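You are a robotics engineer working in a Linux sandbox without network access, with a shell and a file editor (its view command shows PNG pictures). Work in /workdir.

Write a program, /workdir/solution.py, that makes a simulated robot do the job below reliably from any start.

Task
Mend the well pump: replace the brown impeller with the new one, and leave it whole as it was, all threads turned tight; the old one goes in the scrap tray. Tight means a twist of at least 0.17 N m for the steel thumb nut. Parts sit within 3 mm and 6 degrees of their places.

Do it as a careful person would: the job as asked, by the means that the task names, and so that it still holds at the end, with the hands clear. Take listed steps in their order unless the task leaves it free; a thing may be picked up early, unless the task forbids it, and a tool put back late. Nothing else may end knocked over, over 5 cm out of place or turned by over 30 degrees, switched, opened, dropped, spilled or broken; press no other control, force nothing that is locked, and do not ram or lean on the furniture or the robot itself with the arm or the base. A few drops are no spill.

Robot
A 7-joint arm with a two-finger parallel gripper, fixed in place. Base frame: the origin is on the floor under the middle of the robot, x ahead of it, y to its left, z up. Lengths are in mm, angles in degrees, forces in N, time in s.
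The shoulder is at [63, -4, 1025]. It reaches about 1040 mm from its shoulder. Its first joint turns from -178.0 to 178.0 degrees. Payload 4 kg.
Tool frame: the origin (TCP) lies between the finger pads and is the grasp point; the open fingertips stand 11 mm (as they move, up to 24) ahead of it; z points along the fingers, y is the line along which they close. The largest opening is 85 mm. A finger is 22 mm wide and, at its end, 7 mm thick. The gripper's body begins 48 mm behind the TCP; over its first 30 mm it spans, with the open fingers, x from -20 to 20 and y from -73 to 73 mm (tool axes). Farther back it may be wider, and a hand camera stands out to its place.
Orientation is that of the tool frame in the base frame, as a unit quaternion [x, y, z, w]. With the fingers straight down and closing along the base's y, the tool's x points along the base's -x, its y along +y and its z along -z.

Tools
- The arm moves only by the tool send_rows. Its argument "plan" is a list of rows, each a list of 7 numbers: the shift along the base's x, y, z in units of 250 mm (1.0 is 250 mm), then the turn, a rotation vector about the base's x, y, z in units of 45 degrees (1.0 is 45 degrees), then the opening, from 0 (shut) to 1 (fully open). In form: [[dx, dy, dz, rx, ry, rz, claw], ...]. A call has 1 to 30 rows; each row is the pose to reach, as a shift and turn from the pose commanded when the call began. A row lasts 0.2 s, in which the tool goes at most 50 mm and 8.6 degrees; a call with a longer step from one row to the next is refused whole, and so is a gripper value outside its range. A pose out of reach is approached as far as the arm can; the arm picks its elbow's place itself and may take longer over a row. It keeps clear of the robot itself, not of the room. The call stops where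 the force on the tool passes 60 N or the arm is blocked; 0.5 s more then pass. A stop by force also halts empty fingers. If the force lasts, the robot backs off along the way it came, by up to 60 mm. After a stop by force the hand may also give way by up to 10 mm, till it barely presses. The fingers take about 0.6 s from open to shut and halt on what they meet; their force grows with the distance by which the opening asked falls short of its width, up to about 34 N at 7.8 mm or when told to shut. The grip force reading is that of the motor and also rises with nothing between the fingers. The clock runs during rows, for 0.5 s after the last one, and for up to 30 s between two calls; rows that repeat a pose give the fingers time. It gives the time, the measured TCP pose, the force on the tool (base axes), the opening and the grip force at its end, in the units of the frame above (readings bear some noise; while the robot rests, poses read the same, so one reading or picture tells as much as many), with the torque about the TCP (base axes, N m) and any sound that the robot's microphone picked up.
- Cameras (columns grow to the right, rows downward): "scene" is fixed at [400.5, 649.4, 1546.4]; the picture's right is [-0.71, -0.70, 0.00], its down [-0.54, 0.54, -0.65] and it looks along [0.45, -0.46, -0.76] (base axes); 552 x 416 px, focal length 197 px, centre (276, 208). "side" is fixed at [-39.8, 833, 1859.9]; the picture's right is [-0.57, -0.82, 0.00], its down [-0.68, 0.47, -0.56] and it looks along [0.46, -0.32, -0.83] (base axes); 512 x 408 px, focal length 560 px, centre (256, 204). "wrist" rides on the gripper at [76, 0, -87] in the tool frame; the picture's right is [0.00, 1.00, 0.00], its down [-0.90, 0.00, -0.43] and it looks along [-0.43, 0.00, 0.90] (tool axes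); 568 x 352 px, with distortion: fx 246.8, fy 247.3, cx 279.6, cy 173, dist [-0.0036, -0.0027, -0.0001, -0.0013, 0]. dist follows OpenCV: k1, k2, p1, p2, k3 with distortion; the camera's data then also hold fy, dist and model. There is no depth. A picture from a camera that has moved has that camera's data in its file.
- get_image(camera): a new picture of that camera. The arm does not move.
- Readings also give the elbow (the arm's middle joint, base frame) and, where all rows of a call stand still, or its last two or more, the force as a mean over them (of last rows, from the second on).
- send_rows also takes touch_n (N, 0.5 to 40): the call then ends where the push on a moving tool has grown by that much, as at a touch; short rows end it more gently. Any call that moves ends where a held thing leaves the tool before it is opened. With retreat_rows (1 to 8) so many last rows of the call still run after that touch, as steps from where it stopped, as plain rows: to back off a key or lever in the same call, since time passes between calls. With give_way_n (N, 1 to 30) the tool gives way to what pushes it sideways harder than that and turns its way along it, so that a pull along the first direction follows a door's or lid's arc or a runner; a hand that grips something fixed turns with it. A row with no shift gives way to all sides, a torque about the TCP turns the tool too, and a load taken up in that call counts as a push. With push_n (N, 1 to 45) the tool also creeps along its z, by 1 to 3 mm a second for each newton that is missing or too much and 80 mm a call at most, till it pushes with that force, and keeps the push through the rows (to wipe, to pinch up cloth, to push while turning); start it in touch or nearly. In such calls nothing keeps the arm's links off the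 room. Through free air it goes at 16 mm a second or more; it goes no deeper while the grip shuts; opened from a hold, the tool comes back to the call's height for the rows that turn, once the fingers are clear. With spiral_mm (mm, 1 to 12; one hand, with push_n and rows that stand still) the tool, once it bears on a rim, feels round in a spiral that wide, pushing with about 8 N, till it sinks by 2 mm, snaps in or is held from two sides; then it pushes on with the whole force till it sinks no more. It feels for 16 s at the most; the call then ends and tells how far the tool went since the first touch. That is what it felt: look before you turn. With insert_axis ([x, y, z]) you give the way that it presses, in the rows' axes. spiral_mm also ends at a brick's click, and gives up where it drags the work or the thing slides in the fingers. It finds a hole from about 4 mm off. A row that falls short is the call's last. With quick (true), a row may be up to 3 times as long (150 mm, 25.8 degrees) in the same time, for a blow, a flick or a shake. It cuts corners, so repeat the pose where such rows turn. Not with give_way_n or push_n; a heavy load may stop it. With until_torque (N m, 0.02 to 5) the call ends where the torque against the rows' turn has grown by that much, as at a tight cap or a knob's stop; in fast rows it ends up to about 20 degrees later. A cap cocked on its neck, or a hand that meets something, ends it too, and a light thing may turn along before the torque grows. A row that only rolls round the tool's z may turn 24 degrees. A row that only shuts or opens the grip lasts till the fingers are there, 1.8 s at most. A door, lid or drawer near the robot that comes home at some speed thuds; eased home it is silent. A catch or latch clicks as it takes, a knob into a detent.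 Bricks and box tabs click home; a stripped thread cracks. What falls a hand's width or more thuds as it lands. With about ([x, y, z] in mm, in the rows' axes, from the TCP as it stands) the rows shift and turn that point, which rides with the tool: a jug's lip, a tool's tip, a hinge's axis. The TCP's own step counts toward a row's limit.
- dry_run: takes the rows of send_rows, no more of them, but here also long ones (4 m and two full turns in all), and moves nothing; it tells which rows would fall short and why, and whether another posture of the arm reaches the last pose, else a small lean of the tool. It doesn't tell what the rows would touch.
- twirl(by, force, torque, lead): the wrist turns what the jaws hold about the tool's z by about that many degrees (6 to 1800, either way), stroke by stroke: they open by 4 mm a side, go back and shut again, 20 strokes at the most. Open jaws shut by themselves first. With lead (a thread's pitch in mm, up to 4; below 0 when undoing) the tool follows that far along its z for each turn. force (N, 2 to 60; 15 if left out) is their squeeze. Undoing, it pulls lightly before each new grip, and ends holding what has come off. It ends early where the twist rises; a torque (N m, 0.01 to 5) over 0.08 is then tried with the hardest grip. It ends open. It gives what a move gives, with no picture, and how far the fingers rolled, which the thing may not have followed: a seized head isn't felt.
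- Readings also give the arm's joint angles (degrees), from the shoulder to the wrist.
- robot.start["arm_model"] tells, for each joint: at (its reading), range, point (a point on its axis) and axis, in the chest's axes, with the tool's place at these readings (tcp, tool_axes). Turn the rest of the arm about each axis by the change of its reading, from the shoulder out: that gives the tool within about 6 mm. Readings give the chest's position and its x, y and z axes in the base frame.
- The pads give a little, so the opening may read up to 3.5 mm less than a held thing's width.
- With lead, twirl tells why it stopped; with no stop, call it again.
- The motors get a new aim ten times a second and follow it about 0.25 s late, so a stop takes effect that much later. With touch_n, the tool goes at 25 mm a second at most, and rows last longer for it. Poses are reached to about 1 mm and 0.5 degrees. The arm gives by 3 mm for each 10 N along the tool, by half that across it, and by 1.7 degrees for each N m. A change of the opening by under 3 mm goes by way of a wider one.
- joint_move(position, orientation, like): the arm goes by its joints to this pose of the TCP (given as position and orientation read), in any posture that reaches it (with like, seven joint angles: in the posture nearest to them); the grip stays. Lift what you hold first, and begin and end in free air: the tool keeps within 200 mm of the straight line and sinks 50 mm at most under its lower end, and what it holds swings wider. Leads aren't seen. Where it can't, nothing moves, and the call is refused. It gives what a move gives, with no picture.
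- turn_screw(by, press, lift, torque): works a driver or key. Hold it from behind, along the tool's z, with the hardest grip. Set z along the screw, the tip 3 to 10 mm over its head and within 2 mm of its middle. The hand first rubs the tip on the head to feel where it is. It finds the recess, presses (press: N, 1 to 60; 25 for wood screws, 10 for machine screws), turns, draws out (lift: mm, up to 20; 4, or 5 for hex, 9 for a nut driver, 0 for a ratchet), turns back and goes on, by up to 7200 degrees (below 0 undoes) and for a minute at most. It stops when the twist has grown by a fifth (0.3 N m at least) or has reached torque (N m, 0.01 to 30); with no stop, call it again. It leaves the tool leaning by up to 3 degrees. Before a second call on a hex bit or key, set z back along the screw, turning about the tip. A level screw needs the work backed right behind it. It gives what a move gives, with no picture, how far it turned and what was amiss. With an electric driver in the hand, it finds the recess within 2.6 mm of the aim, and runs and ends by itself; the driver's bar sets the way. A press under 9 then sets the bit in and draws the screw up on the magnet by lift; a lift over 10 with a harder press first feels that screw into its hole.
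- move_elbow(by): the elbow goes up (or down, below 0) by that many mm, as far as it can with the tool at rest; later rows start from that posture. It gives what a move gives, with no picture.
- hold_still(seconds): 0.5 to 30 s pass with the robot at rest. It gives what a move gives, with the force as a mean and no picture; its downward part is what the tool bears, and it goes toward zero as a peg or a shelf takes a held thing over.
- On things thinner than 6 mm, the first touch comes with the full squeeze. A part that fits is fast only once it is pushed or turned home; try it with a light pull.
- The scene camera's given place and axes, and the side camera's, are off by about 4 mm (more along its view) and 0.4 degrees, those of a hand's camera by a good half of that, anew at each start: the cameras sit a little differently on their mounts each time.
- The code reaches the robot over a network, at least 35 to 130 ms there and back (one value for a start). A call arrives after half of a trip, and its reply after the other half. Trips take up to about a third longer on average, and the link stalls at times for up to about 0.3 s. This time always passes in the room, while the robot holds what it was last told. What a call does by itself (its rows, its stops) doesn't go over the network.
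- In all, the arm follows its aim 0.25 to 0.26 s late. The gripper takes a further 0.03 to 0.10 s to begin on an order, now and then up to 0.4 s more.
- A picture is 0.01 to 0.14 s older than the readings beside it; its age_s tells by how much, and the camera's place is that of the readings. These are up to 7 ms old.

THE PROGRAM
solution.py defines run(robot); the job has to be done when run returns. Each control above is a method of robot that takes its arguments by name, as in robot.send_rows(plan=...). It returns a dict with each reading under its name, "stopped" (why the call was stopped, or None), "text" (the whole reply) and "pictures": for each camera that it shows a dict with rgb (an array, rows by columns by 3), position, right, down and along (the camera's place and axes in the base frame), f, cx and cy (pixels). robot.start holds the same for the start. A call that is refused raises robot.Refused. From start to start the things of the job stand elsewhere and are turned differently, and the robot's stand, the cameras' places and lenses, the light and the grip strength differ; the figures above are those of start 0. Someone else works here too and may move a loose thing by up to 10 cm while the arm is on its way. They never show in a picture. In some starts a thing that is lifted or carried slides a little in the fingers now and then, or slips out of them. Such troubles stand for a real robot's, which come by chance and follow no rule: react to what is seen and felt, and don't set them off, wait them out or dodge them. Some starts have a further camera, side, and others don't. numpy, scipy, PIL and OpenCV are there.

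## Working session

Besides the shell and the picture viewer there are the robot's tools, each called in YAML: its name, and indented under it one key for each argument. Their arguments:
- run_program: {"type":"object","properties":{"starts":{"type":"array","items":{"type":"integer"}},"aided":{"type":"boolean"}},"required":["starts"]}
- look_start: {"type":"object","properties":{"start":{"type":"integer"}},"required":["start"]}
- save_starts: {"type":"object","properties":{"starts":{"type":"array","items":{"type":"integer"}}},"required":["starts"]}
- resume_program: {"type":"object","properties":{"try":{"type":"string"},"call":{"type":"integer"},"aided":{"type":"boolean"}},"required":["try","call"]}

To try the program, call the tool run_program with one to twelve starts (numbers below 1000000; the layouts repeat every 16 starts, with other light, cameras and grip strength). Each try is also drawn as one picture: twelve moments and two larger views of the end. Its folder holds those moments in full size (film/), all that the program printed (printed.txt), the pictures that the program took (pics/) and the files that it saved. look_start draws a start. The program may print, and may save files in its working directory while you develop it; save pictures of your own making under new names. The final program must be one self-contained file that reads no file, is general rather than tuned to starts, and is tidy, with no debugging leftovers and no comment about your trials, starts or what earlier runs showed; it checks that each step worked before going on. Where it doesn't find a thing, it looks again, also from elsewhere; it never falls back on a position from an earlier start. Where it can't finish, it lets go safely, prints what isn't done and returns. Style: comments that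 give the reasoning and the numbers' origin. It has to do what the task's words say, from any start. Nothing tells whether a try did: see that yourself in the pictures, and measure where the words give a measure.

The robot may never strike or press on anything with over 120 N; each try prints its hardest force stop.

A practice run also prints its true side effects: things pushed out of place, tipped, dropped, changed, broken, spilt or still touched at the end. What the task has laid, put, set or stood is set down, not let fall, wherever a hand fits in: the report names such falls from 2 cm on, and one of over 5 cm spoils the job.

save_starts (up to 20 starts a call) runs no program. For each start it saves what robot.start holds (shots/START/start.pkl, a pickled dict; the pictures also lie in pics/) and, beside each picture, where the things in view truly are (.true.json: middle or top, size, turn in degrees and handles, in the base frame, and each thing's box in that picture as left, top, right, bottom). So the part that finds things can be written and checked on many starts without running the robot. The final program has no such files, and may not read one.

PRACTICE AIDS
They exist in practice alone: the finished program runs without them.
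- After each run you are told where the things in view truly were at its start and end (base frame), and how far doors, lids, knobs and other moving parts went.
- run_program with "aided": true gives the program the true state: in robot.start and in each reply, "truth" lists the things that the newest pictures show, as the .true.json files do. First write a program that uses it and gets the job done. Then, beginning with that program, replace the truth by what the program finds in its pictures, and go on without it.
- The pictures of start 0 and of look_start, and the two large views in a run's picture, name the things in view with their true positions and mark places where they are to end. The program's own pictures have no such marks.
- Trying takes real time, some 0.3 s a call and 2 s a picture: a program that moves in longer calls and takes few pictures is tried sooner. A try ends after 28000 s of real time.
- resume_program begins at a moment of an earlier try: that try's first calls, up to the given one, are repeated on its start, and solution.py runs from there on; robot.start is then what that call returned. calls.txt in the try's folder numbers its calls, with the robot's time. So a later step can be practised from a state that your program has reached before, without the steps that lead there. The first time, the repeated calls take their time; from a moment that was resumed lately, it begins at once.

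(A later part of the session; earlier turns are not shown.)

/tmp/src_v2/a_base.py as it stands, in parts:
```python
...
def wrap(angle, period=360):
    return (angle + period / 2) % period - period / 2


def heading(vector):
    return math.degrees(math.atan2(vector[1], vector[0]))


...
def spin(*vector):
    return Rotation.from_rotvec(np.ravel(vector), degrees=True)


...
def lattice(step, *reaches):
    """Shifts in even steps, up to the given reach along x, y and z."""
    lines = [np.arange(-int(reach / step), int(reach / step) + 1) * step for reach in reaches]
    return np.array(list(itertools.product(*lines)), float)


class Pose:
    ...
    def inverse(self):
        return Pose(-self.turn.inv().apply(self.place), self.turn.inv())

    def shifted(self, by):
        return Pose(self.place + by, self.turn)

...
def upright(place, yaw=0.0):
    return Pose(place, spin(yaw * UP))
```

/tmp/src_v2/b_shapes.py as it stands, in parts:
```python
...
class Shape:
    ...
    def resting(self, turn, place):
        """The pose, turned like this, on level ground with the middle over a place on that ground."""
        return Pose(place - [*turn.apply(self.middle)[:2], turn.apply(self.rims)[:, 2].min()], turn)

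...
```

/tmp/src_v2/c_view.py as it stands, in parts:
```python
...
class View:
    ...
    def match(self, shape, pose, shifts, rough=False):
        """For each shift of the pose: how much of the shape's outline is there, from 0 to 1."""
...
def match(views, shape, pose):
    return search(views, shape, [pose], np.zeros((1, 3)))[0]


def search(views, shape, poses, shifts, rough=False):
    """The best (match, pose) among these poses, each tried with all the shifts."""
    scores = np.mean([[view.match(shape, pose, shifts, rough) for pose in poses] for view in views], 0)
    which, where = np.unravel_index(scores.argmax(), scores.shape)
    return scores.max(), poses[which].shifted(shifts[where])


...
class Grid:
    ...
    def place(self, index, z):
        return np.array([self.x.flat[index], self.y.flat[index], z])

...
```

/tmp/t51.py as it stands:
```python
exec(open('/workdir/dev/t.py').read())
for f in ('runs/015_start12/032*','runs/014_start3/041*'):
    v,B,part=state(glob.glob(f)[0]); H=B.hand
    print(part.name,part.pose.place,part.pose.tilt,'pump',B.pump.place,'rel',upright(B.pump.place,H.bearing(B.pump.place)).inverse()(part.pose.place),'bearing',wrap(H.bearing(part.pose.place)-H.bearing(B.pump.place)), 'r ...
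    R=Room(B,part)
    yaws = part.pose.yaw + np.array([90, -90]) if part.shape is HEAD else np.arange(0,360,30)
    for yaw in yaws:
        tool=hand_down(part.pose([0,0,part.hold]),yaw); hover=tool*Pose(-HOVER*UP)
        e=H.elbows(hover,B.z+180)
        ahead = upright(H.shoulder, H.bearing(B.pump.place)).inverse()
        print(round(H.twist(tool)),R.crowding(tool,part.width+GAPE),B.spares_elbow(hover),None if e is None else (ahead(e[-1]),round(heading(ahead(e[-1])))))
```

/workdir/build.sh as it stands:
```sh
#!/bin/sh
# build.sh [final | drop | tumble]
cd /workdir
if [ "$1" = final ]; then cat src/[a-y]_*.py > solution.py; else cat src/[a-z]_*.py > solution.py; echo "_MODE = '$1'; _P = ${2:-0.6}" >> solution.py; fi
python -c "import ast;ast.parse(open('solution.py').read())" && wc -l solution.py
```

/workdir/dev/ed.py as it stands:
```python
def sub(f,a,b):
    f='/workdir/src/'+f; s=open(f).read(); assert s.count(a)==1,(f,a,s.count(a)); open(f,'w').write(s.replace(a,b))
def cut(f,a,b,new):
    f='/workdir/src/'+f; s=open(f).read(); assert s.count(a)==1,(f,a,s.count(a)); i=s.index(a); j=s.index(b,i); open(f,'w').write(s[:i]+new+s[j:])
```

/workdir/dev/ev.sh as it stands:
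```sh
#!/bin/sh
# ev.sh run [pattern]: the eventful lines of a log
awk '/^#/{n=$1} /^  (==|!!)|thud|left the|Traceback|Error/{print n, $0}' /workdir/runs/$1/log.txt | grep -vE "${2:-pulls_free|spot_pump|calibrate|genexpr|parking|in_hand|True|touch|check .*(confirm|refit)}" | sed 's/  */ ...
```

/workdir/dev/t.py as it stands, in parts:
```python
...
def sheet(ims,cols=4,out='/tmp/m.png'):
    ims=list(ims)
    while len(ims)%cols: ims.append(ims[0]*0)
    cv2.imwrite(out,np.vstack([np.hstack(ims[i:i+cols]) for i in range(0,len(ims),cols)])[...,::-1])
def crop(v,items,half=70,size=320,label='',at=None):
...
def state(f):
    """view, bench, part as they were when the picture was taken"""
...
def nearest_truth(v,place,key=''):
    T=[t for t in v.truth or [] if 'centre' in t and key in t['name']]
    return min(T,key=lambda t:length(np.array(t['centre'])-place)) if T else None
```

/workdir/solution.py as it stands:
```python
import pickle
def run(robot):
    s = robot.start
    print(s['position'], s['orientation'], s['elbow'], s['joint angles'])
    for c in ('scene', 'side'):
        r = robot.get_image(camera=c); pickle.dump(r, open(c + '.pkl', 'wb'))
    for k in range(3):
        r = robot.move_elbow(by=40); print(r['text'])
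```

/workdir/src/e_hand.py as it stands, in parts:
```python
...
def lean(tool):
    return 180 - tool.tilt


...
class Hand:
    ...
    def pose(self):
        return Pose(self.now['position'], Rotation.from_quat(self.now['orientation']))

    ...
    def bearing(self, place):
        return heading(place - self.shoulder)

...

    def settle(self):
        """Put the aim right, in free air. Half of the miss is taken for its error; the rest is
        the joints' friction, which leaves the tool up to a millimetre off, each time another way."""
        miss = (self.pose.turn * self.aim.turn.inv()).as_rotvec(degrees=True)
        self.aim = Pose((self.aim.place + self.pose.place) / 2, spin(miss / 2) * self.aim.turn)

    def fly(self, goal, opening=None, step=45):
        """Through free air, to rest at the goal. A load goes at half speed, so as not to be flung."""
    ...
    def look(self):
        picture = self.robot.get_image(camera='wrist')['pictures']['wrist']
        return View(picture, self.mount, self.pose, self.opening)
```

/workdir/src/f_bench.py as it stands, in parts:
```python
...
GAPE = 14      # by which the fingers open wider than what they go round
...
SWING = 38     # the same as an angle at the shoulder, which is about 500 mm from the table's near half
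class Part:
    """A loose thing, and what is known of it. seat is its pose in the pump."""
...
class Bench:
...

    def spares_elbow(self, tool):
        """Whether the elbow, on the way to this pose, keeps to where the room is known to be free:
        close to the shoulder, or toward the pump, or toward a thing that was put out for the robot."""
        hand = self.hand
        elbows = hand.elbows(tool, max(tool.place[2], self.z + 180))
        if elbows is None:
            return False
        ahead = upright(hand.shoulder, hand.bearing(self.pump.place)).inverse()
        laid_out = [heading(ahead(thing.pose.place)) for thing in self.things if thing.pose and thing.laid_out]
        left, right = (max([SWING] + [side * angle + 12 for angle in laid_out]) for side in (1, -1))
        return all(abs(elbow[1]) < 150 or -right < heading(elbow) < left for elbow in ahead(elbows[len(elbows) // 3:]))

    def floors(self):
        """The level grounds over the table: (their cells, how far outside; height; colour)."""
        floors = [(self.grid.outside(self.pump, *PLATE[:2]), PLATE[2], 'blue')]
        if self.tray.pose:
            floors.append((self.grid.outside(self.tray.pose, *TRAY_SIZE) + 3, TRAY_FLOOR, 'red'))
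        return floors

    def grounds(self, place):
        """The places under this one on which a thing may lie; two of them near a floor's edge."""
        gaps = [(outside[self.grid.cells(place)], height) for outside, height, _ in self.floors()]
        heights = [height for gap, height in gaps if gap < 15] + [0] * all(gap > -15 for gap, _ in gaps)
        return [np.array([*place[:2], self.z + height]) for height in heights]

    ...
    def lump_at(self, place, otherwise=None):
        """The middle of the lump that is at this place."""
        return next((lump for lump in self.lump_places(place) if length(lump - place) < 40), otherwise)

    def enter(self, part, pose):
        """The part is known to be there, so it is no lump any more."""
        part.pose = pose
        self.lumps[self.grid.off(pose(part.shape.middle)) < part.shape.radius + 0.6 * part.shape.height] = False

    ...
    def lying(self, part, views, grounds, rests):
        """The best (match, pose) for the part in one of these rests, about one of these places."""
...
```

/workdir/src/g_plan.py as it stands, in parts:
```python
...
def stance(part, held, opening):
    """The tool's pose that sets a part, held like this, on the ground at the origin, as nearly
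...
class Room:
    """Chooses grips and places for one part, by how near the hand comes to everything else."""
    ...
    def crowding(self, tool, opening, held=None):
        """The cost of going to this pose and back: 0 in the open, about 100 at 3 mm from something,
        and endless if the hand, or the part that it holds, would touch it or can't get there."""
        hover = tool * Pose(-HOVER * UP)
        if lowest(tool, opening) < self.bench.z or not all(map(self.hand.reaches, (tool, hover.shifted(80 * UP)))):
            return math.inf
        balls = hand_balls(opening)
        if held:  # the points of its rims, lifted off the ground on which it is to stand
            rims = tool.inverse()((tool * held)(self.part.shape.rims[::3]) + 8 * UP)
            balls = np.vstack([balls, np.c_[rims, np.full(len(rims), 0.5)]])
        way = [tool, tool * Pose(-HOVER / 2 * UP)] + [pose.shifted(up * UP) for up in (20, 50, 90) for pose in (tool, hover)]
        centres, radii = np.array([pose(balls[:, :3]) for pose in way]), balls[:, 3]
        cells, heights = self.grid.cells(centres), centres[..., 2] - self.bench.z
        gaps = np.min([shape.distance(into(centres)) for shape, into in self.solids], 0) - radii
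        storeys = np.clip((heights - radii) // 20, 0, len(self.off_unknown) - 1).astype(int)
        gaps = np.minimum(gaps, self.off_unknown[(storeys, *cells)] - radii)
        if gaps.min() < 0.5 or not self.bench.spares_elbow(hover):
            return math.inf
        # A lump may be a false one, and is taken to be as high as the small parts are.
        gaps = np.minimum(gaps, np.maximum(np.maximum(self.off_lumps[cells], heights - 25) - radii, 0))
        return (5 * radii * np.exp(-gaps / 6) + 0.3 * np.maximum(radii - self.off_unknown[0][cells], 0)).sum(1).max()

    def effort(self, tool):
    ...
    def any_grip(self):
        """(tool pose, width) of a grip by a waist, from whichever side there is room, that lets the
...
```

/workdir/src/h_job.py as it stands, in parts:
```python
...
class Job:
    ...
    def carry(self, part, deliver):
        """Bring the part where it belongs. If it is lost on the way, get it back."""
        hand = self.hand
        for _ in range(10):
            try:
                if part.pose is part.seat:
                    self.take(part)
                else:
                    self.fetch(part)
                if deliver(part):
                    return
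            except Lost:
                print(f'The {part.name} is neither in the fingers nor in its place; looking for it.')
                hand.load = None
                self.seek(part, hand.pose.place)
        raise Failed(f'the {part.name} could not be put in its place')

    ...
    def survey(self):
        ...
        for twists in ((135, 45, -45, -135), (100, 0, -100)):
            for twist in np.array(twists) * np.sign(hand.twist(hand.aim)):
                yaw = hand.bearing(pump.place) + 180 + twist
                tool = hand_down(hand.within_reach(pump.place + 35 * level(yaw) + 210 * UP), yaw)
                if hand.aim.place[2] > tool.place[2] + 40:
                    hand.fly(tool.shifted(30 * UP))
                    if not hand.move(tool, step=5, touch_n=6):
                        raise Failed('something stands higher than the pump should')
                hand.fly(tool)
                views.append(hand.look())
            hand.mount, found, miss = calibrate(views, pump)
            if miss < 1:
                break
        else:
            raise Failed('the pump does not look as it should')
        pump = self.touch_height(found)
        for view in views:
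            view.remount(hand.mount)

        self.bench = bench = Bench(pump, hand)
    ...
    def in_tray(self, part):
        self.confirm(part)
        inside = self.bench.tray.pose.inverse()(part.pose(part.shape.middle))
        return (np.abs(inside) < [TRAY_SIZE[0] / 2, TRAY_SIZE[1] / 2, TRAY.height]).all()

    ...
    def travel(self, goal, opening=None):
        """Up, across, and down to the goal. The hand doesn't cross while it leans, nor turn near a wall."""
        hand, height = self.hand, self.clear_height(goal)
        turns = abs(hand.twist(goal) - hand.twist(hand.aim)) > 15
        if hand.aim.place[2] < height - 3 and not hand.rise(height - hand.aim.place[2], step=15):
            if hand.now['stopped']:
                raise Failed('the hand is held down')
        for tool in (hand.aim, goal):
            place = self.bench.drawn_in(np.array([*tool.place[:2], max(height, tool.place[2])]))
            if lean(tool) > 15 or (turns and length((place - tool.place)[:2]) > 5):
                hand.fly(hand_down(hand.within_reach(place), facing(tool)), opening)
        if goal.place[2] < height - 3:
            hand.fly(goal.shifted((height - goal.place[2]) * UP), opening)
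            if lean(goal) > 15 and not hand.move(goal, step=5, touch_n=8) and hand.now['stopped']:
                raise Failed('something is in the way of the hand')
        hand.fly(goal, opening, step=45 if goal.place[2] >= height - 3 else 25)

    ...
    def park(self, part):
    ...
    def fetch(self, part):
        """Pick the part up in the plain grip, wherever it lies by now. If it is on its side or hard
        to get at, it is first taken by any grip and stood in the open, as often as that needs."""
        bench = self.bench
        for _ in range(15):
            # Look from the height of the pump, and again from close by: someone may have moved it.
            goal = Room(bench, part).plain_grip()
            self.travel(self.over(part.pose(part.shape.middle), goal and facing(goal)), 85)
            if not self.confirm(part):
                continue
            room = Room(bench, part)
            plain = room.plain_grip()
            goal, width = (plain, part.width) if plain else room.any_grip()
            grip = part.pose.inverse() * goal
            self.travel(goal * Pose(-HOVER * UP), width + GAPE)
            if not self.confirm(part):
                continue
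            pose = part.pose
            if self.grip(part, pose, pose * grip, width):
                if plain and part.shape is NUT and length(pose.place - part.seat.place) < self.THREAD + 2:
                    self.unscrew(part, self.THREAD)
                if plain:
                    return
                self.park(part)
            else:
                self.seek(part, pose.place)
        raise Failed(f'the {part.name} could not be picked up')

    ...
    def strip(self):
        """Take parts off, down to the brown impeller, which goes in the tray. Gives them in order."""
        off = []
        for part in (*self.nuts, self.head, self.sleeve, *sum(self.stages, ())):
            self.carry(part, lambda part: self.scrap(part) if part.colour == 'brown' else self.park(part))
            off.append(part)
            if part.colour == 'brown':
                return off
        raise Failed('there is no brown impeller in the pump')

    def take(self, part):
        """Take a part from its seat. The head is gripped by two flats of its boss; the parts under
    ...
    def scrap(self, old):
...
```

```bash
cd /workdir && cat dev/ed.py && cat > /tmp/e6.py <<'E'
exec(open('/workdir/dev/ed.py').read())
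cut('f_bench.py','    def spares_elbow(self, tool):','    def floors(self):','''    def overswing(self, tool):
        """By how many degrees the elbow, on the way to this pose, leaves the room that is known to be
        free: close to the shoulder, toward the pump, and toward the things put out for the robot."""
        hand = self.hand
        elbows = hand.elbows(tool, max(tool.place[2], self.z + 180))
        if elbows is None:
            return math.inf
        ahead = upright(hand.shoulder, hand.bearing(self.pump.place)).inverse()
        laid_out = [heading(ahead(thing.pose.place)) for thing in self.things if thing.pose and thing.laid_out]
        left, right = (max([SWING] + [side * angle + 12 for angle in laid_out]) for side in (1, -1))
        return max([0] + [max(heading(elbow) - left, -right - heading(elbow))
                          for elbow in ahead(elbows[len(elbows) // 3:]) if abs(elbow[1]) > 150])

''')
sub('g_plan.py',"        if gaps.min() < 0.5 or not self.bench.spares_elbow(hover):","        if gaps.min() < 0.5:")
sub('g_plan.py',"""        return (5 * radii * np.exp(-gaps / 6) + 0.3 * np.maximum(radii - self.off_unknown[0][cells], 0)).sum(1).max()
""","""        near = 5 * radii * np.exp(-gaps / 6) + 0.3 * np.maximum(radii - self.off_unknown[0][cells], 0)
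        swing = self.bench.overswing(hover)
        return near.sum(1).max() + (40 * swing if swing < 8 else math.inf)
""")
sub('e_hand.py',"""    def settle(self):""","""    def mind_elbow(self):
        \"\"\"The elbow drifts aside as the hand turns to and fro. At its highest it is in line again.\"\"\"
        aside = wrap(self.bearing(np.array(self.now['elbow'])) - self.bearing(self.aim.place))
        twist = self.twist(self.aim)  # which swings it by 0.08 times as much, but that comes back
        if abs(aside + 0.08 * twist) > 9 and abs(twist) < 65 and lean(self.aim) < 15:
            self.now = self.robot.move_elbow(by=100)

    def settle(self):""")
sub('h_job.py',"""                hand.fly(tool)
                views.append(hand.look())
""","""                hand.fly(tool)
                views.append(hand.look())
                hand.mind_elbow()
""")
sub('h_job.py',"""            hand.fly(goal.shifted((height - goal.place[2]) * UP), opening)
""","""            hand.fly(goal.shifted((height - goal.place[2]) * UP), opening)
            hand.mind_elbow()
""")
E
python /tmp/e6.py; grep -n "spares_elbow" src/*.py; sed -i 's/B.spares_elbow/B.overswing/' /tmp/t51.py; python /tmp/t51.py | head -3
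cat > /tmp/t53.py <<'E'
exec(open('/workdir/dev/t.py').read())
def g(n,r): return glob.glob(f'runs/{r}/{n:03d}_*.pkl')[0]
for r,ns,at in (('016_start21',(46,47,48),[374.4,424,720.2]),('016_start21',(66,67,68),[333.6,523,720.2]),('016_start25',(10,11,12),[551.2,400.3,720.2])):
    S=[state(g(n,r)) for n in ns]; B,part=S[1][1:]; V=[s[0] for s in S]; at=np.array(at); t=time.time()
    for VV in (V[:2],V):
        s,p=B.lying(part,VV,B.grounds(at),Part.RESTS[NUT]); print(r,round(s,2),p and (p(NUT.middle),round(p.tilt)),round(time.time()-t,1))
    B.enter(part,p); R=Room(B,part); t=time.time()
    if p.tilt>8:
        try: gg,w=R.any_grip(); print('  grip',round(lean(gg)),round(B.hand.twist(gg)),w,R.crowding(gg,w+GAPE),stance(part,gg.inverse()*part.pose,w)[0],round(time.time()-t,1))
        except Failed as e: print(e,time.time()-t)
E
python /tmp/t53.py
```

```text
def sub(f,a,b):
    f='/workdir/src/'+f; s=open(f).read(); assert s.count(a)==1,(f,a,s.count(a)); open(f,'w').write(s.replace(a,b))
def cut(f,a,b,new):
    f='/workdir/src/'+f; s=open(f).read(); assert s.count(a)==1,(f,a,s.count(a)); i=s.index(a); j=s.index(b,i); open(f,'w').write(s[:i]+new+s[j:])
head [ 591.3  -263.69  720.1 ] 0.0 pump [615.06 -59.95 720.1 ] rel [  -1.77 -205.11    0.  ] bearing -20.235790629836004 r 593.0024259719355
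15 69.08900431413095 1.6525941611940809 (array([ 260.23, -215.68,  250.66]), -40)
-165 inf 0 (array([ 290.13, -111.86,  283.46]), -21)
016_start21 0.64 (array([374.49, 423.95, 727.7 ]), 180) 0.7
016_start21 0.62 (array([374.35, 423.68, 727.7 ]), 180) 1.5
  grip 40 156 23.5 22.057226098302113 109.99999999999999 1.7
016_start21 0.63 (array([333.25, 523.16, 727.7 ]), 180) 0.7
016_start21 0.63 (array([333.06, 523.21, 727.7 ]), 180) 1.5
  grip 30 117 23.5 72.58235249845252 118.45546925999844 2.8
016_start25 0.7 (array([551.25, 400.33, 727.6 ]), 0) 0.7
016_start25 0.72 (array([551.42, 400.1 , 727.6 ]), 0) 1.6
```

```bash
cd /workdir && cat > /tmp/e7.py <<'E'
exec(open('/workdir/dev/ed.py').read())
sub('h_job.py',"""                if part.pose is part.seat:
                    self.take(part)
                else:
                    self.fetch(part)
""","""                self.fetch(part)
""")
sub('h_job.py',"""        for _ in range(15):
            # Look from""","""        for _ in range(15):
            if part.pose is part.seat:
                return self.take(part)
            # Look from""")
sub('h_job.py',"""            self.carry(part, lambda part: self.scrap(part) if part.colour == 'brown' else self.park(part))
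""","""            try:
                self.carry(part, lambda part: self.scrap(part) if part.colour == 'brown' else self.park(part))
            except Failed:  # what has slipped into a corner of the tray may stay there
                if not (part.colour == 'brown' and part.pose and self.in_tray(part)):
                    raise
""")
E
python /tmp/e7.py && ./build.sh tumble 0.3
```

```text
1900 solution.py
```

run_program:
  starts: [0,1,2,5,6,7,12,15]
  aided: true

```text
start 0: the program ran to its end; ended at 379 s after 154 calls; force stops 0; side effects: none; picture: runs/018_start0/film.png
truly, at the start (base frame, mm): impeller middle [438.0, 350.0, 729.0], turned -15.0 degrees; steel sleeve middle [548.0, 463.0, 803.0], turned -45.0 degrees; brass pump head middle [548.0, 463.0, 859.0], turned -45.0 degrees; steel thumb nut middle [511.0, 500.0, 860.0], turned -45.0 degrees; steel thumb nut middle [585.0, 426.0, 860.0], turned -45.0 degrees; scrap tray top [427.0, 569.0, 724.0], turned -20.0 degrees
truly, at the end (base frame, mm): impeller middle [438.0, 350.0, 729.0], turned -15.0 degrees; steel sleeve middle [548.0, 463.0, 803.0], turned -45.0 degrees; brass pump head middle [548.0, 463.0, 859.0], turned -45.0 degrees; steel thumb nut middle [610.0, 317.0, 732.0], turned 160.0 degrees; steel thumb nut middle [440.0, 439.0, 727.0], turned -166.0 degrees; scrap tray top [427.0, 569.0, 724.0], turned -20.0 degrees; scrap tray middle [427.0, 569.0, 734.0], turned -20.0 degrees; pump leaflet middle [809.0, 608.0, 853.0], turned -60.0 degrees
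The nut is neither in the fingers nor in its place; looking for it.
Stopped: the nut is not to be seen.
Not done: scrap the brown impeller, fit the new impeller, close the pump, tighten the nuts, check the scrap tray.

start 1: the program ran to its end; ended at 231 s after 98 calls; force stops 0; side effects: pump nut1 on the floor; picture: runs/018_start1/film.png
truly, at the start (base frame, mm): impeller middle [471.0, 368.0, 729.0], turned 75.0 degrees; steel sleeve middle [513.0, 498.0, 803.0], turned -45.0 degrees; brass pump head middle [513.0, 498.0, 859.0], turned -45.0 degrees; steel thumb nut middle [476.0, 535.0, 860.0], turned -45.0 degrees; steel thumb nut middle [550.0, 462.0, 860.0], turned -45.0 degrees; scrap tray top [297.0, 550.0, 724.0], turned 112.0 degrees
truly, at the end (base frame, mm): impeller middle [471.0, 368.0, 729.0], turned 75.0 degrees; steel sleeve middle [513.0, 498.0, 803.0], turned -45.0 degrees; brass pump head middle [513.0, 498.0, 859.0], turned -45.0 degrees; steel thumb nut middle [476.0, 535.0, 860.0], turned -45.0 degrees; steel thumb nut middle [-3813.0, -952.0, 12.0], turned -4.0 degrees; scrap tray top [297.0, 550.0, 724.0], turned 112.0 degrees; pump leaflet middle [598.0, 655.0, 853.0], turned -40.0 degrees
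The nut is neither in the fingers nor in its place; looking for it.
Stopped: the nut is not to be seen.
Not done: scrap the brown impeller, fit the new impeller, close the pump, tighten the nuts, check the scrap tray.

start 2: the program ran to its end; ended at 1288 s after 693 calls; force stops 0; side effects: none; picture: runs/018_start2/film.png
truly, at the start (base frame, mm): impeller middle [306.0, 384.0, 729.0], turned -161.0 degrees; steel sleeve middle [407.0, 392.0, 803.0], turned -45.0 degrees; brass pump head middle [407.0, 392.0, 859.0], turned -45.0 degrees; steel thumb nut middle [370.0, 429.0, 860.0], turned -45.0 degrees; steel thumb nut middle [443.0, 356.0, 860.0], turned -45.0 degrees; scrap tray top [256.0, 563.0, 724.0], turned 114.0 degrees; scrap tray middle [256.0, 563.0, 734.0], turned 114.0 degrees
truly, at the end (base frame, mm): impeller middle [407.0, 393.0, 822.0], turned 76.0 degrees; steel sleeve middle [406.0, 393.0, 803.0], turned -45.0 degrees; brass pump head middle [407.0, 392.0, 859.0], turned -45.0 degrees; steel thumb nut middle [370.0, 429.0, 860.0], turned 8.0 degrees; steel thumb nut middle [443.0, 356.0, 860.0], turned 126.0 degrees; brown impeller middle [255.0, 563.0, 733.0], turned 26.0 degrees; scrap tray top [256.0, 563.0, 724.0], turned 114.0 degrees; scrap tray middle [256.0, 563.0, 734.0], turned 114.0 degrees; pump leaflet middle [601.0, 607.0, 853.0], turned -49.0 degrees
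The head is neither in the fingers nor in its place; looking for it.
The diffuser is neither in the fingers nor in its place; looking for it.
The pump is mended.

start 5: the program ran to its end; ended at 439 s after 181 calls; force stops 0; side effects: pump sleeve on the floor; pump nut0 on the floor; picture: runs/018_start5/film.png
truly, at the start (base frame, mm): impeller middle [373.0, 468.0, 729.0], turned 169.0 degrees; steel sleeve middle [477.0, 534.0, 803.0], turned -45.0 degrees; brass pump head middle [477.0, 534.0, 859.0], turned -45.0 degrees; steel thumb nut middle [441.0, 571.0, 860.0], turned -45.0 degrees; steel thumb nut middle [514.0, 497.0, 860.0], turned -45.0 degrees; scrap tray top [334.0, 678.0, 724.0], turned 38.0 degrees
truly, at the end (base frame, mm): black diffuser middle [477.0, 534.0, 785.0], turned -45.0 degrees; black diffuser middle [477.0, 534.0, 803.0], turned -45.0 degrees; impeller middle [373.0, 468.0, 729.0], turned 169.0 degrees; black diffuser middle [477.0, 534.0, 821.0], turned -45.0 degrees; steel sleeve middle [467.0, -44.0, 27.0], turned -53.0 degrees; brass pump head middle [609.0, 367.0, 747.0], turned -71.0 degrees; steel thumb nut middle [-946.0, 956.0, 12.0], turned -160.0 degrees; steel thumb nut middle [549.0, 402.0, 727.0], turned 172.0 degrees; brown impeller middle [477.0, 534.0, 822.0], turned -45.0 degrees; scrap tray top [334.0, 678.0, 724.0], turned 38.0 degrees; scrap tray middle [334.0, 678.0, 734.0], turned 38.0 degrees; pump leaflet middle [659.0, 749.0, 853.0], turned -64.0 degrees
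The sleeve is neither in the fingers nor in its place; looking for it.
Stopped: the sleeve is not to be seen.
Not done: scrap the brown impeller, fit the new impeller, close the pump, tighten the nuts, check the scrap tray.

start 6: the program ran to its end; ended at 1006 s after 513 calls; force stops 0; side effects: none; picture: runs/018_start6/film.png
truly, at the start (base frame, mm): impeller middle [295.0, 495.0, 729.0], turned -125.0 degrees; steel sleeve middle [477.0, 534.0, 803.0], turned -45.0 degrees; brass pump head middle [477.0, 534.0, 859.0], turned -45.0 degrees; steel thumb nut middle [441.0, 571.0, 860.0], turned -45.0 degrees; steel thumb nut middle [514.0, 497.0, 860.0], turned -45.0 degrees; scrap tray top [345.0, 668.0, 724.0], turned 75.0 degrees
truly, at the end (base frame, mm): impeller middle [477.0, 534.0, 822.0], turned -41.0 degrees; steel sleeve middle [478.0, 533.0, 803.0], turned -45.0 degrees; brass pump head middle [477.0, 534.0, 859.0], turned -45.0 degrees; steel thumb nut middle [441.0, 571.0, 860.0], turned 170.0 degrees; steel thumb nut middle [514.0, 497.0, 860.0], turned -24.0 degrees; brown impeller middle [339.0, 643.0, 733.0], turned -68.0 degrees; scrap tray top [345.0, 668.0, 724.0], turned 75.0 degrees; scrap tray middle [345.0, 668.0, 734.0], turned 75.0 degrees; pump leaflet middle [591.0, 815.0, 853.0], turned -64.0 degrees
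The pump is mended.

start 7: the program ran to its end; ended at 1565 s after 810 calls; force stops 1, the hardest at 102 N; side effects: none; picture: runs/018_start7/film.png
truly, at the start (base frame, mm): impeller middle [630.0, -322.0, 729.0], turned -147.0 degrees; steel sleeve middle [463.0, -406.0, 803.0], turned -135.0 degrees; brass pump head middle [463.0, -406.0, 859.0], turned -135.0 degrees; steel thumb nut middle [500.0, -370.0, 860.0], turned -135.0 degrees; steel thumb nut middle [427.0, -443.0, 860.0], turned -135.0 degrees; scrap tray top [564.0, -149.0, 724.0], turned -110.0 degrees; scrap tray middle [564.0, -149.0, 734.0], turned -110.0 degrees
truly, at the end (base frame, mm): impeller middle [463.0, -407.0, 822.0], turned 165.0 degrees; steel sleeve middle [463.0, -407.0, 803.0], turned -8.0 degrees; brass pump head middle [462.0, -406.0, 859.0], turned -135.0 degrees; steel thumb nut middle [500.0, -370.0, 860.0], turned 179.0 degrees; steel thumb nut middle [427.0, -443.0, 860.0], turned 70.0 degrees; brown impeller middle [563.0, -149.0, 733.0], turned -62.0 degrees; scrap tray top [564.0, -149.0, 724.0], turned -110.0 degrees; scrap tray middle [564.0, -149.0, 734.0], turned -110.0 degrees
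The sleeve is neither in the fingers nor in its place; looking for it.
The diffuser is neither in the fingers nor in its place; looking for it.
The pump is mended.

start 12: the program ran to its end; ended at 1002 s after 545 calls; force stops 0; side effects: none; picture: runs/018_start12/film.png
truly, at the start (base frame, mm): impeller middle [689.0, -9.0, 729.0], turned 98.0 degrees; steel sleeve middle [615.0, -60.0, 803.0], turned -90.0 degrees; brass pump head middle [615.0, -60.0, 859.0], turned -90.0 degrees; steel thumb nut middle [615.0, -8.0, 860.0], turned -90.0 degrees; steel thumb nut middle [615.0, -112.0, 860.0], turned -90.0 degrees; scrap tray top [529.0, 160.0, 724.0], turned -38.0 degrees
truly, at the end (base frame, mm): impeller middle [615.0, -60.0, 822.0], turned 34.0 degrees; steel sleeve middle [615.0, -60.0, 803.0], turned -90.0 degrees; brass pump head middle [615.0, -60.0, 859.0], turned -90.0 degrees; steel thumb nut middle [615.0, -8.0, 860.0], turned 140.0 degrees; steel thumb nut middle [615.0, -112.0, 860.0], turned -128.0 degrees; brown impeller middle [531.0, 162.0, 733.0], turned 3.0 degrees; scrap tray top [529.0, 160.0, 724.0], turned -38.0 degrees; scrap tray middle [529.0, 160.0, 734.0], turned -38.0 degrees
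The nut is neither in the fingers nor in its place; looking for it.
The pump is mended.

start 15: the program ran to its end; ended at 1093 s after 602 calls; force stops 0; side effects: none; picture: runs/018_start15/film.png
truly, at the start (base frame, mm): impeller middle [667.0, 315.0, 729.0], turned -18.0 degrees; steel sleeve middle [548.0, 180.0, 803.0], turned -45.0 degrees; brass pump head middle [548.0, 180.0, 859.0], turned -45.0 degrees; steel thumb nut middle [511.0, 217.0, 860.0], turned -45.0 degrees; steel thumb nut middle [585.0, 143.0, 860.0], turned -45.0 degrees; scrap tray top [403.0, 179.0, 724.0], turned -145.0 degrees; scrap tray middle [403.0, 179.0, 734.0], turned -145.0 degrees
truly, at the end (base frame, mm): impeller middle [548.0, 180.0, 822.0], turned 16.0 degrees; steel sleeve middle [548.0, 181.0, 803.0], turned -45.0 degrees; brass pump head middle [548.0, 180.0, 859.0], turned -44.0 degrees; steel thumb nut middle [511.0, 217.0, 860.0], turned -127.0 degrees; steel thumb nut middle [585.0, 143.0, 860.0], turned 164.0 degrees; brown impeller middle [415.0, 188.0, 733.0], turned -77.0 degrees; scrap tray top [403.0, 179.0, 724.0], turned -145.0 degrees; scrap tray middle [403.0, 179.0, 734.0], turned -145.0 degrees
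The head is neither in the fingers nor in its place; looking for it.
The nut is neither in the fingers nor in its place; looking for it.
The nut is neither in the fingers nor in its place; looking for it.
The pump is mended.
```

```bash
cd /workdir; for k in 0 1 5; do echo == $k; dev/ev.sh 018_start$k | head -40; done
```

```text
== 0
#119 == INJECT nut pump-rel [-143.12 62.18 267]
#124 !! set_down (nut) Lost()
#133 == lying (nut) -> (0.33, P([607.93 315.78 720] yaw 0.0 tilt 0.0)) 
#152 == perched (nut) -> (0.00, None) [4s] 
#152 !! seek (nut) Failed('the nut is not to be seen')
== 1
#69 == INJECT nut pump-rel [ 42.88 93.47 266]
#74 !! set_down (nut) Lost()
#81 == perched (nut) -> (0.00, None) [4s] 
#96 !! seek (nut) Failed('the nut is not to be seen')
== 5
#152 == INJECT sleeve pump-rel [-110.98 77.62 304]
#157 !! set_down (sleeve) Lost()
#160 == check (nut) -> (0.02, P([451.35 417.71 720] yaw 50.4 tilt 0.0)) take_stock
#160 == find (nut) -> (0.00, None) take_stock
#162 == check (nut) -> (0.03, P([454.28 411.73 720] yaw 50.4 tilt 0.0)) take_stock
#162 == find (nut) -> (0.00, None) take_stock
#166 == check (nut) -> (0.02, P([452.16 413.53 720] yaw 50.4 tilt 0.0)) take_stock
#166 == find (nut) -> (0.00, None) take_stock
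#168 == check (nut) -> (0.02, P([453.45 412.62 720] yaw 50.4 tilt 0.0)) take_stock
#168 == find (nut) -> (0.00, None) take_stock
#170 == check (nut) -> (0.01, P([450.22 417.57 720] yaw 50.4 tilt 0.0)) take_stock
#170 == find (nut) -> (0.00, None) take_stock
#173 == check (nut) -> (0.02, P([453.28 410.67 720] yaw 50.4 tilt 0.0)) take_stock
#173 == find (nut) -> (0.00, None) take_stock
#175 == check (nut) -> (0.03, P([452.27 413.5 720] yaw 50.4 tilt 0.0)) take_stock
#175 == find (nut) -> (0.00, None) take_stock
#177 == check (nut) -> (0.01, P([458.28 415.67 720] yaw 50.4 tilt 0.0)) take_stock
#177 == find (nut) -> (0.00, None) take_stock
#179 == check (nut) -> (0.01, P([450.3 413.68 720] yaw 50.4 tilt 0.0)) take_stock
#179 == find (nut) -> (0.00, None) take_stock
#179 == perched (sleeve) -> (0.00, None) [14s] 
#179 !! seek (sleeve) Failed('the sleeve is not to be seen')
```

```bash
cd /workdir && ls runs/018_start0/*.pkl | tail -14; cat > /tmp/t54.py <<'E'
exec(open('/workdir/dev/t.py').read())
fs=sorted(glob.glob('runs/018_start0/*close_views_nut.pkl'))[:3]
S=[state(f) for f in fs]; B,part=S[2][1:]; V=[s[0] for s in S]
T=nearest_truth(V[0],np.array([610,317,732]),'nut'); print(T)
at=B.lump_at(np.array([610,317,720.])); print(at)
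ims=[]
for rest in Part.RESTS[NUT]:
    s,p=B.lying(part,V,B.grounds(at),[rest]); print(rest,round(s,2),p and (p(NUT.middle),p.axis))
    ims+=[crop(v,[(NUT,p)] if p and rest[0] else [],half=30,size=240,at=np.array([610,317,732.])) for v in V]
sheet(ims,6)
E
python /tmp/t54.py
```

```text
runs/018_start0/010_check_hold_nut.pkl
runs/018_start0/011_vantages_nut.pkl
runs/018_start0/012_close_views_nut.pkl
runs/018_start0/013_close_views_nut.pkl
runs/018_start0/014_close_views_nut.pkl
runs/018_start0/015_vantages_nut.pkl
runs/018_start0/016_vantages_nut.pkl
runs/018_start0/017_vantages_nut.pkl
runs/018_start0/018_vantages_nut.pkl
runs/018_start0/019_vantages_nut.pkl
runs/018_start0/020_vantages_nut.pkl
runs/018_start0/021_close_views_nut.pkl
runs/018_start0/022_close_views_nut.pkl
runs/018_start0/023_close_views_nut.pkl
{'name': 'steel thumb nut', 'centre': [610.0, 317.0, 732.0], 'size': [24.0, 24.0, 15.0], 'yaw': 160.0, 'tilt': 90, 'foot_top_z': [715.0, 749.0]}
[613.49 317.71 720.1 ]
(0, 0) 0.33 (array([608.04, 315.7 , 727.6 ]), array([0., 0., 1.]))
(42, 0) 0.0 None
(90, 0) 0.0 None
(180, 0) 0.0 None
```

View /tmp/m.png

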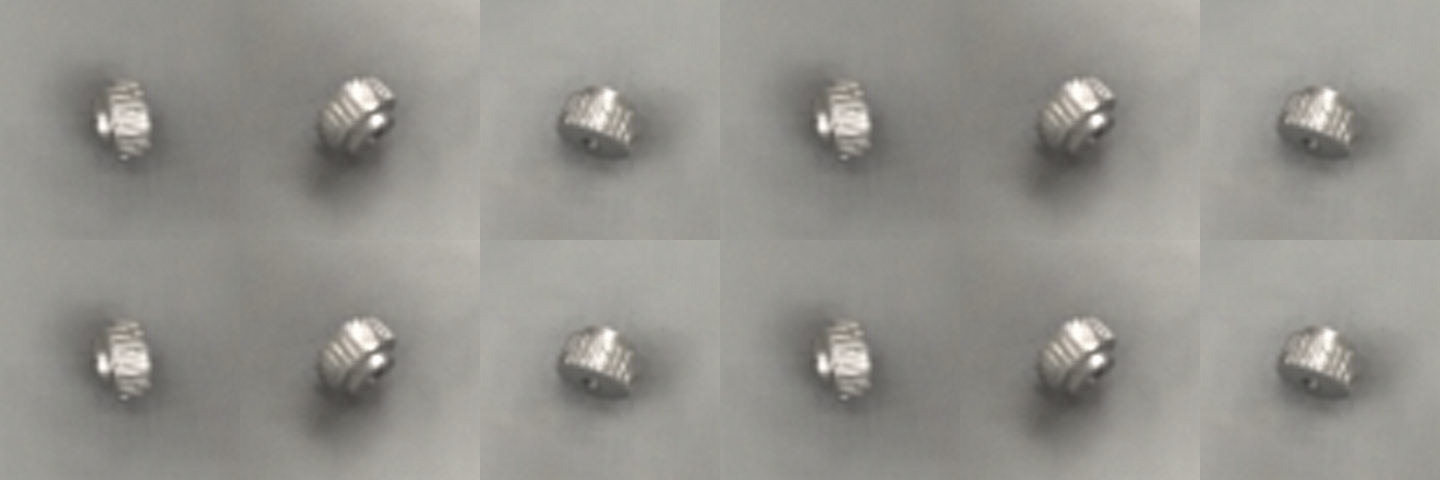

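```bash
cd /workdir && cat > /tmp/t55.py <<'E'
exec(open('/workdir/dev/t.py').read())
fs=sorted(glob.glob('runs/018_start0/*close_views_nut.pkl'))[:3]
S=[state(f) for f in fs]; B,part=S[2][1:]; V=[s[0] for s in S]
poses=[NUT.resting(spin(y*UP)*spin(0,90,0),np.array([610,317,720.1])) for y in range(0,360,5)]
s,p=search(V,NUT,poses,lattice(0.5,3,3,0)); print(s,p(NUT.middle),p.axis,[match([v],NUT,p) for v in V])
p2=fit(V,NUT,p,[2,2,0,0,0,5]); print(match(V,NUT,p2),p2(NUT.middle),p2.axis)
poses=[NUT.resting(spin(y*UP)*spin(0,90,0),np.array([613.5,317.7,720.1])) for y in np.arange(0,360,math.degrees(6/11.3))]
s,q=search(V,NUT,poses,lattice(2.5,21,21,0),True); print(s,q(NUT.middle),q.axis)
q=fit(V,NUT,q,[2,2,0,0,0,5],rough=True); print(match(V,NUT,q),q(NUT.middle),q.axis)
ims=[crop(v,[(NUT,x)],half=25,size=330) for x in (p2,q) for v in V]
sheet(ims,3)
E
python /tmp/t55.py
```

```text
0.31862217531549636 [609.  317.  731.4] [-0.34 -0.94  0.  ] [np.float64(0.33857016468389367), np.float64(0.2987383536133307), np.float64(0.31808049734273)]
0.30882565706694803 [609.16 316.71 731.4 ] [-0.34 -0.94  0.  ]
0.20323927883657042 [606.  312.7 731.4] [0.49 0.87 0.  ]
0.2875740946706909 [607.09 312.66 731.4 ] [0.4  0.92 0.  ]
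```

View /tmp/m.png

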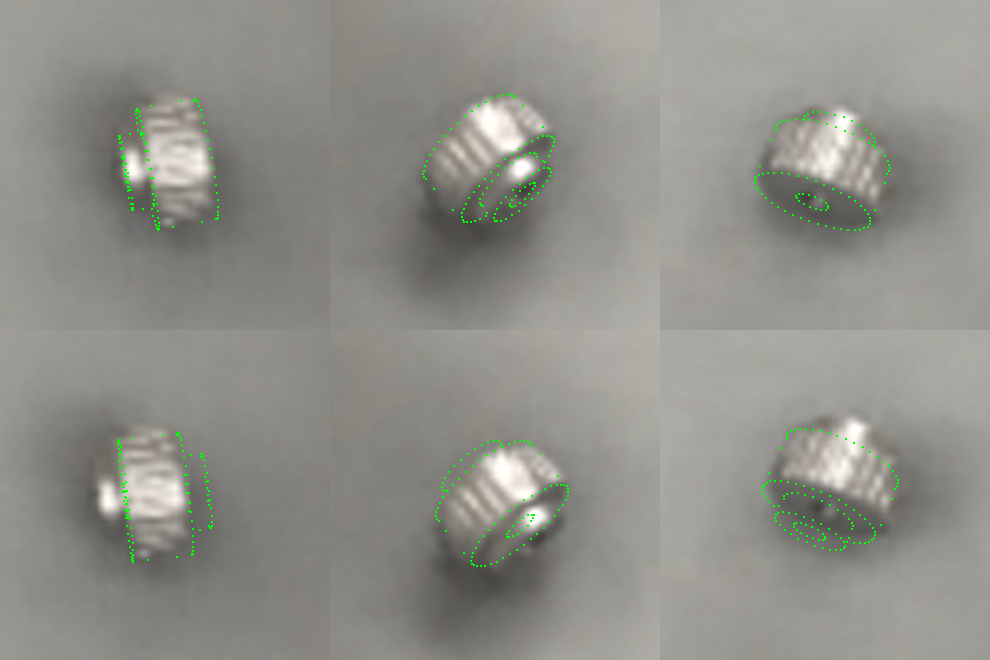

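```bash
cd /workdir && for k in 12 15 7 2; do echo == $k; dev/ev.sh 018_start$k 'pulls_free|spot_pump|calibrate|genexpr|parking|in_hand|True|touch|take_stock|tighten|check .*(refit)|check .*\(0.[5-9]' | head -60; done; grep -n "force" runs/018_start7/log.txt | grep -v "as much as was asked" | cut -c1-250
```

```text
== 12
#67 == INJECT nut pump-rel [143.51 -35.62 215]
#72 !! set_down (nut) Lost()
#80 == lying (nut) -> (0.67, P([640.86 113.72 720] yaw 0.0 tilt 0.0)) 
#80 == SEEK nut pump-rel [173.79 -25.17 7] tilt 0 ('err', ([ 0.14, 0.28, -0]), 'true tilt', 0)
#543 == check (impeller) -> (0.44, P([531.36 161.97 724] yaw 177.9 tilt 0.0)) confirm
== 15
#140 == perched (head) -> (0.59, P([548.53 180.38 831] yaw 135.2 tilt 0.0)) 
#140 == SEEK head pump-rel [ 0. 0. 138] tilt 0 ('err', ([-0.53, -0.38, 0]), 'true tilt', 0)
#313 #313 screw_on>lower_onto>travel>rise>move t591 [585.0, 277.0, 874] y-129.8 l0.3 F [-0.2, -0.3, 1] Tz 0.01 op 0.1 stopped in row 11: the held thin
#314 !! lower_onto (nut) Lost()
#314 !! screw_on (nut) Lost()
#321 == perched (nut) -> (0.30, P([552.91 176.34 886] yaw 134.9 tilt 38.7)) [5s] 
#329 == lying (nut) -> (0.75, P([597.04 276.05 720] yaw 0.0 tilt 0.0)) 
#329 == SEEK nut pump-rel [ 33.04 -102.05 7] tilt 0 ('err', ([-1.04, -0.05, -0]), 'true tilt', 0)
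#409 #409 screw_on>lower_onto>travel>rise>move t786 [646.9, 228.4, 855] y-160.0 l0.1 F [0.8, -0.1, 1] Tz -0.02 op 0.1 stopped in row 9: the held thing
#410 !! lower_onto (nut) Lost()
#410 !! screw_on (nut) Lost()
#417 == perched (nut) -> (0.00, None) [5s] 
#425 == lying (nut) -> (0.73, P([644.5 227.41 720] yaw 0.0 tilt 0.0)) 
#425 == SEEK nut pump-rel [ -34.91 -101.01 7] tilt 0 ('err', ([-0.5 , -0.41, -0]), 'true tilt', 0)
#600 == check (impeller) -> (0.47, P([415.53 188.61 724] yaw 103.1 tilt 0.0)) confirm
== 7
#151 == INJECT sleeve pump-rel [ -29.77 -107.26 249]
#156 !! set_down (sleeve) Lost()
#164 == lying (sleeve) -> (0.48, P([ 510.4 -480.03 746] yaw -90.0 tilt 90.0)) 
#168 == SEEK sleeve pump-rel [ -47.45 -111.46 26] tilt 90 ('err', ([0.71, 0.88, 0]), 'true tilt', 90)
#170 == check (sleeve) -> (0.44, P([ 510.37 -480.28 746] yaw -90.0 tilt 90.0)) confirm
#170 == any_grip (sleeve) -> (P([ 510.98 -499.09 752] yaw 89.8 tilt 162.0), 54) 
#198 == perched (sleeve) -> (0.00, None) [14s] 
#206 == lying (sleeve) -> (0.52, P([ 495.12 -467.58 746] yaw 0.2 tilt 90.0)) 
#206 == SEEK sleeve pump-rel [ 7.12 -93.36 26] tilt 90 ('err', ([-0.02, 0.47, 0]), 'true tilt', 90)
#208 == check (sleeve) -> (0.38, P([ 495.05 -467.7 746] yaw 0.2 tilt 90.0)) confirm
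#208 == any_grip (sleeve) -> (P([ 554.09 -465.97 752] yaw -2.4 tilt 162.0), 54) 
#240 == perched (sleeve) -> (0.00, None) [14s] 
#248 == lying (sleeve) -> (0.60, P([ 520.08 -500.65 720] yaw 0.0 tilt 0.0)) 
#248 == SEEK sleeve pump-rel [ -26.21 -106.93 38] tilt 0 ('err', ([-0.08, 0.65, -0]), 'true tilt', 0)
#280 == INJECT diffuser pump-rel [-17.69 101.89 196]
#285 !! set_down (diffuser) Lost()
#291 == perched (diffuser) -> (0.32, P([ 456.56 -401.2 810] yaw 44.3 tilt 26.7)) [14s] 
#299 == lying (diffuser) -> (0.66, P([ 406.64 -330.47 738. ] yaw 180.0 tilt 180.0)) 
#299 == SEEK diffuser pump-rel [14.1 93.58 8] tilt 180 ('err', ([ 0.36, 0.47, -0]), 'true tilt', 180)
#301 == any_grip (diffuser) -> (P([ 405.28 -326.45 745] yaw 103.0 tilt 140.0), 46) 
#337 == lying (diffuser) -> (0.63, P([ 211.26 -661.64 738. ] yaw 180.0 tilt 180.0)) 
#337 == SEEK diffuser pump-rel [-358.32 -2.07 8] tilt 180 ('err', ([ 0.74, -0.36, -0]), 'true tilt', 180)
#339 == any_grip (diffuser) -> (P([ 218.12 -655.65 744] yaw 41.0 tilt 150.0), 46) 
#374 == lying (diffuser) -> (0.61, P([ 683.06 -243.91 742] yaw 45.0 tilt 90.0)) 
#374 == SEEK diffuser pump-rel [279.4 -39.4 22] tilt 90 ('err', ([0.83, 0.63, 0]), 'true tilt', 90)
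#376 == any_grip (diffuser) -> (P([ 684.23 -234.25 760] yaw 54.5 tilt 165.0), 46) 
#410 == lying (diffuser) -> (0.68, P([ 253.59 -642.62 720] yaw 0.0 tilt 0.0)) 
#410 == SEEK diffuser pump-rel [-314.95 -18.6 8] tilt 0 ('err', ([ 0.41, 0.62, -0]), 'true tilt', 0)
#808 == check (impeller) -> (0.47, P([ 562.72 -148.6 724] yaw 118.2 tilt 0.0)) confirm
== 2
#136 == INJECT head pump-rel [-152.25 -0.03 210]
#141 !! set_down (head) Lost()
#149 == lying (head) -> (0.61, P([582.61 309.74 720] yaw 111.2 tilt 0.0)) [14s] 
#149 == SEEK head pump-rel [-183.2 -65.58 27] tilt 0 ('err', ([-0.61, -0.74, -0]), 'true tilt', 0)
#198 == INJECT diffuser pump-rel [-109.37 -95.39 205]
#203 !! set_down (diffuser) Lost()
#212 == lying (diffuser) -> (0.61, P([543.58 343.49 738. ] yaw 180.0 tilt 180.0)) 
#212 == SEEK diffuser pump-rel [-131.74 -61.9 8] tilt 180 ('err', ([-0.58, -0.49, -0]), 'true tilt', 180)
#214 == any_grip (diffuser) -> (P([552.78 343.28 745. ] yaw 0.0 tilt 160.0), 46) [3s] 
#247 == lying (diffuser) -> (0.62, P([623.5 308.71 738. ] yaw 180.0 tilt 180.0)) 
#247 == SEEK diffuser pump-rel [-212.88 -93.72 8] tilt 180 ('err', ([-0.5 , -0.71, -0]), 'true tilt', 180)
#249 == any_grip (diffuser) -> (P([616.07 314.78 744] yaw 137.0 tilt 150.0), 46) 
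#283 == lying (diffuser) -> (0.57, P([599.04 323.38 742] yaw -45.0 tilt 90.0)) 
#283 == SEEK diffuser pump-rel [-194.1 -86.88 22] tilt 90 ('err', ([ 0.63, -0.13, 0]), 'true tilt', 90)
#285 == any_grip (diffuser) -> (P([606.17 316.13 750] yaw -44.5 tilt 170.0), 46) 
#315 == lying (diffuser) -> (0.67, P([561.7 284.72 720] yaw 0.0 tilt 0.0)) 
#315 == SEEK diffuser pump-rel [-186.08 -33.1 8] tilt 0 ('err', ([ 0.3 , -0.72, -0]), 'true tilt', 0)
#691 == check (impeller) -> (0.46, P([255.47 563.73 724] yaw -152.2 tilt 0.0)) confirm
```

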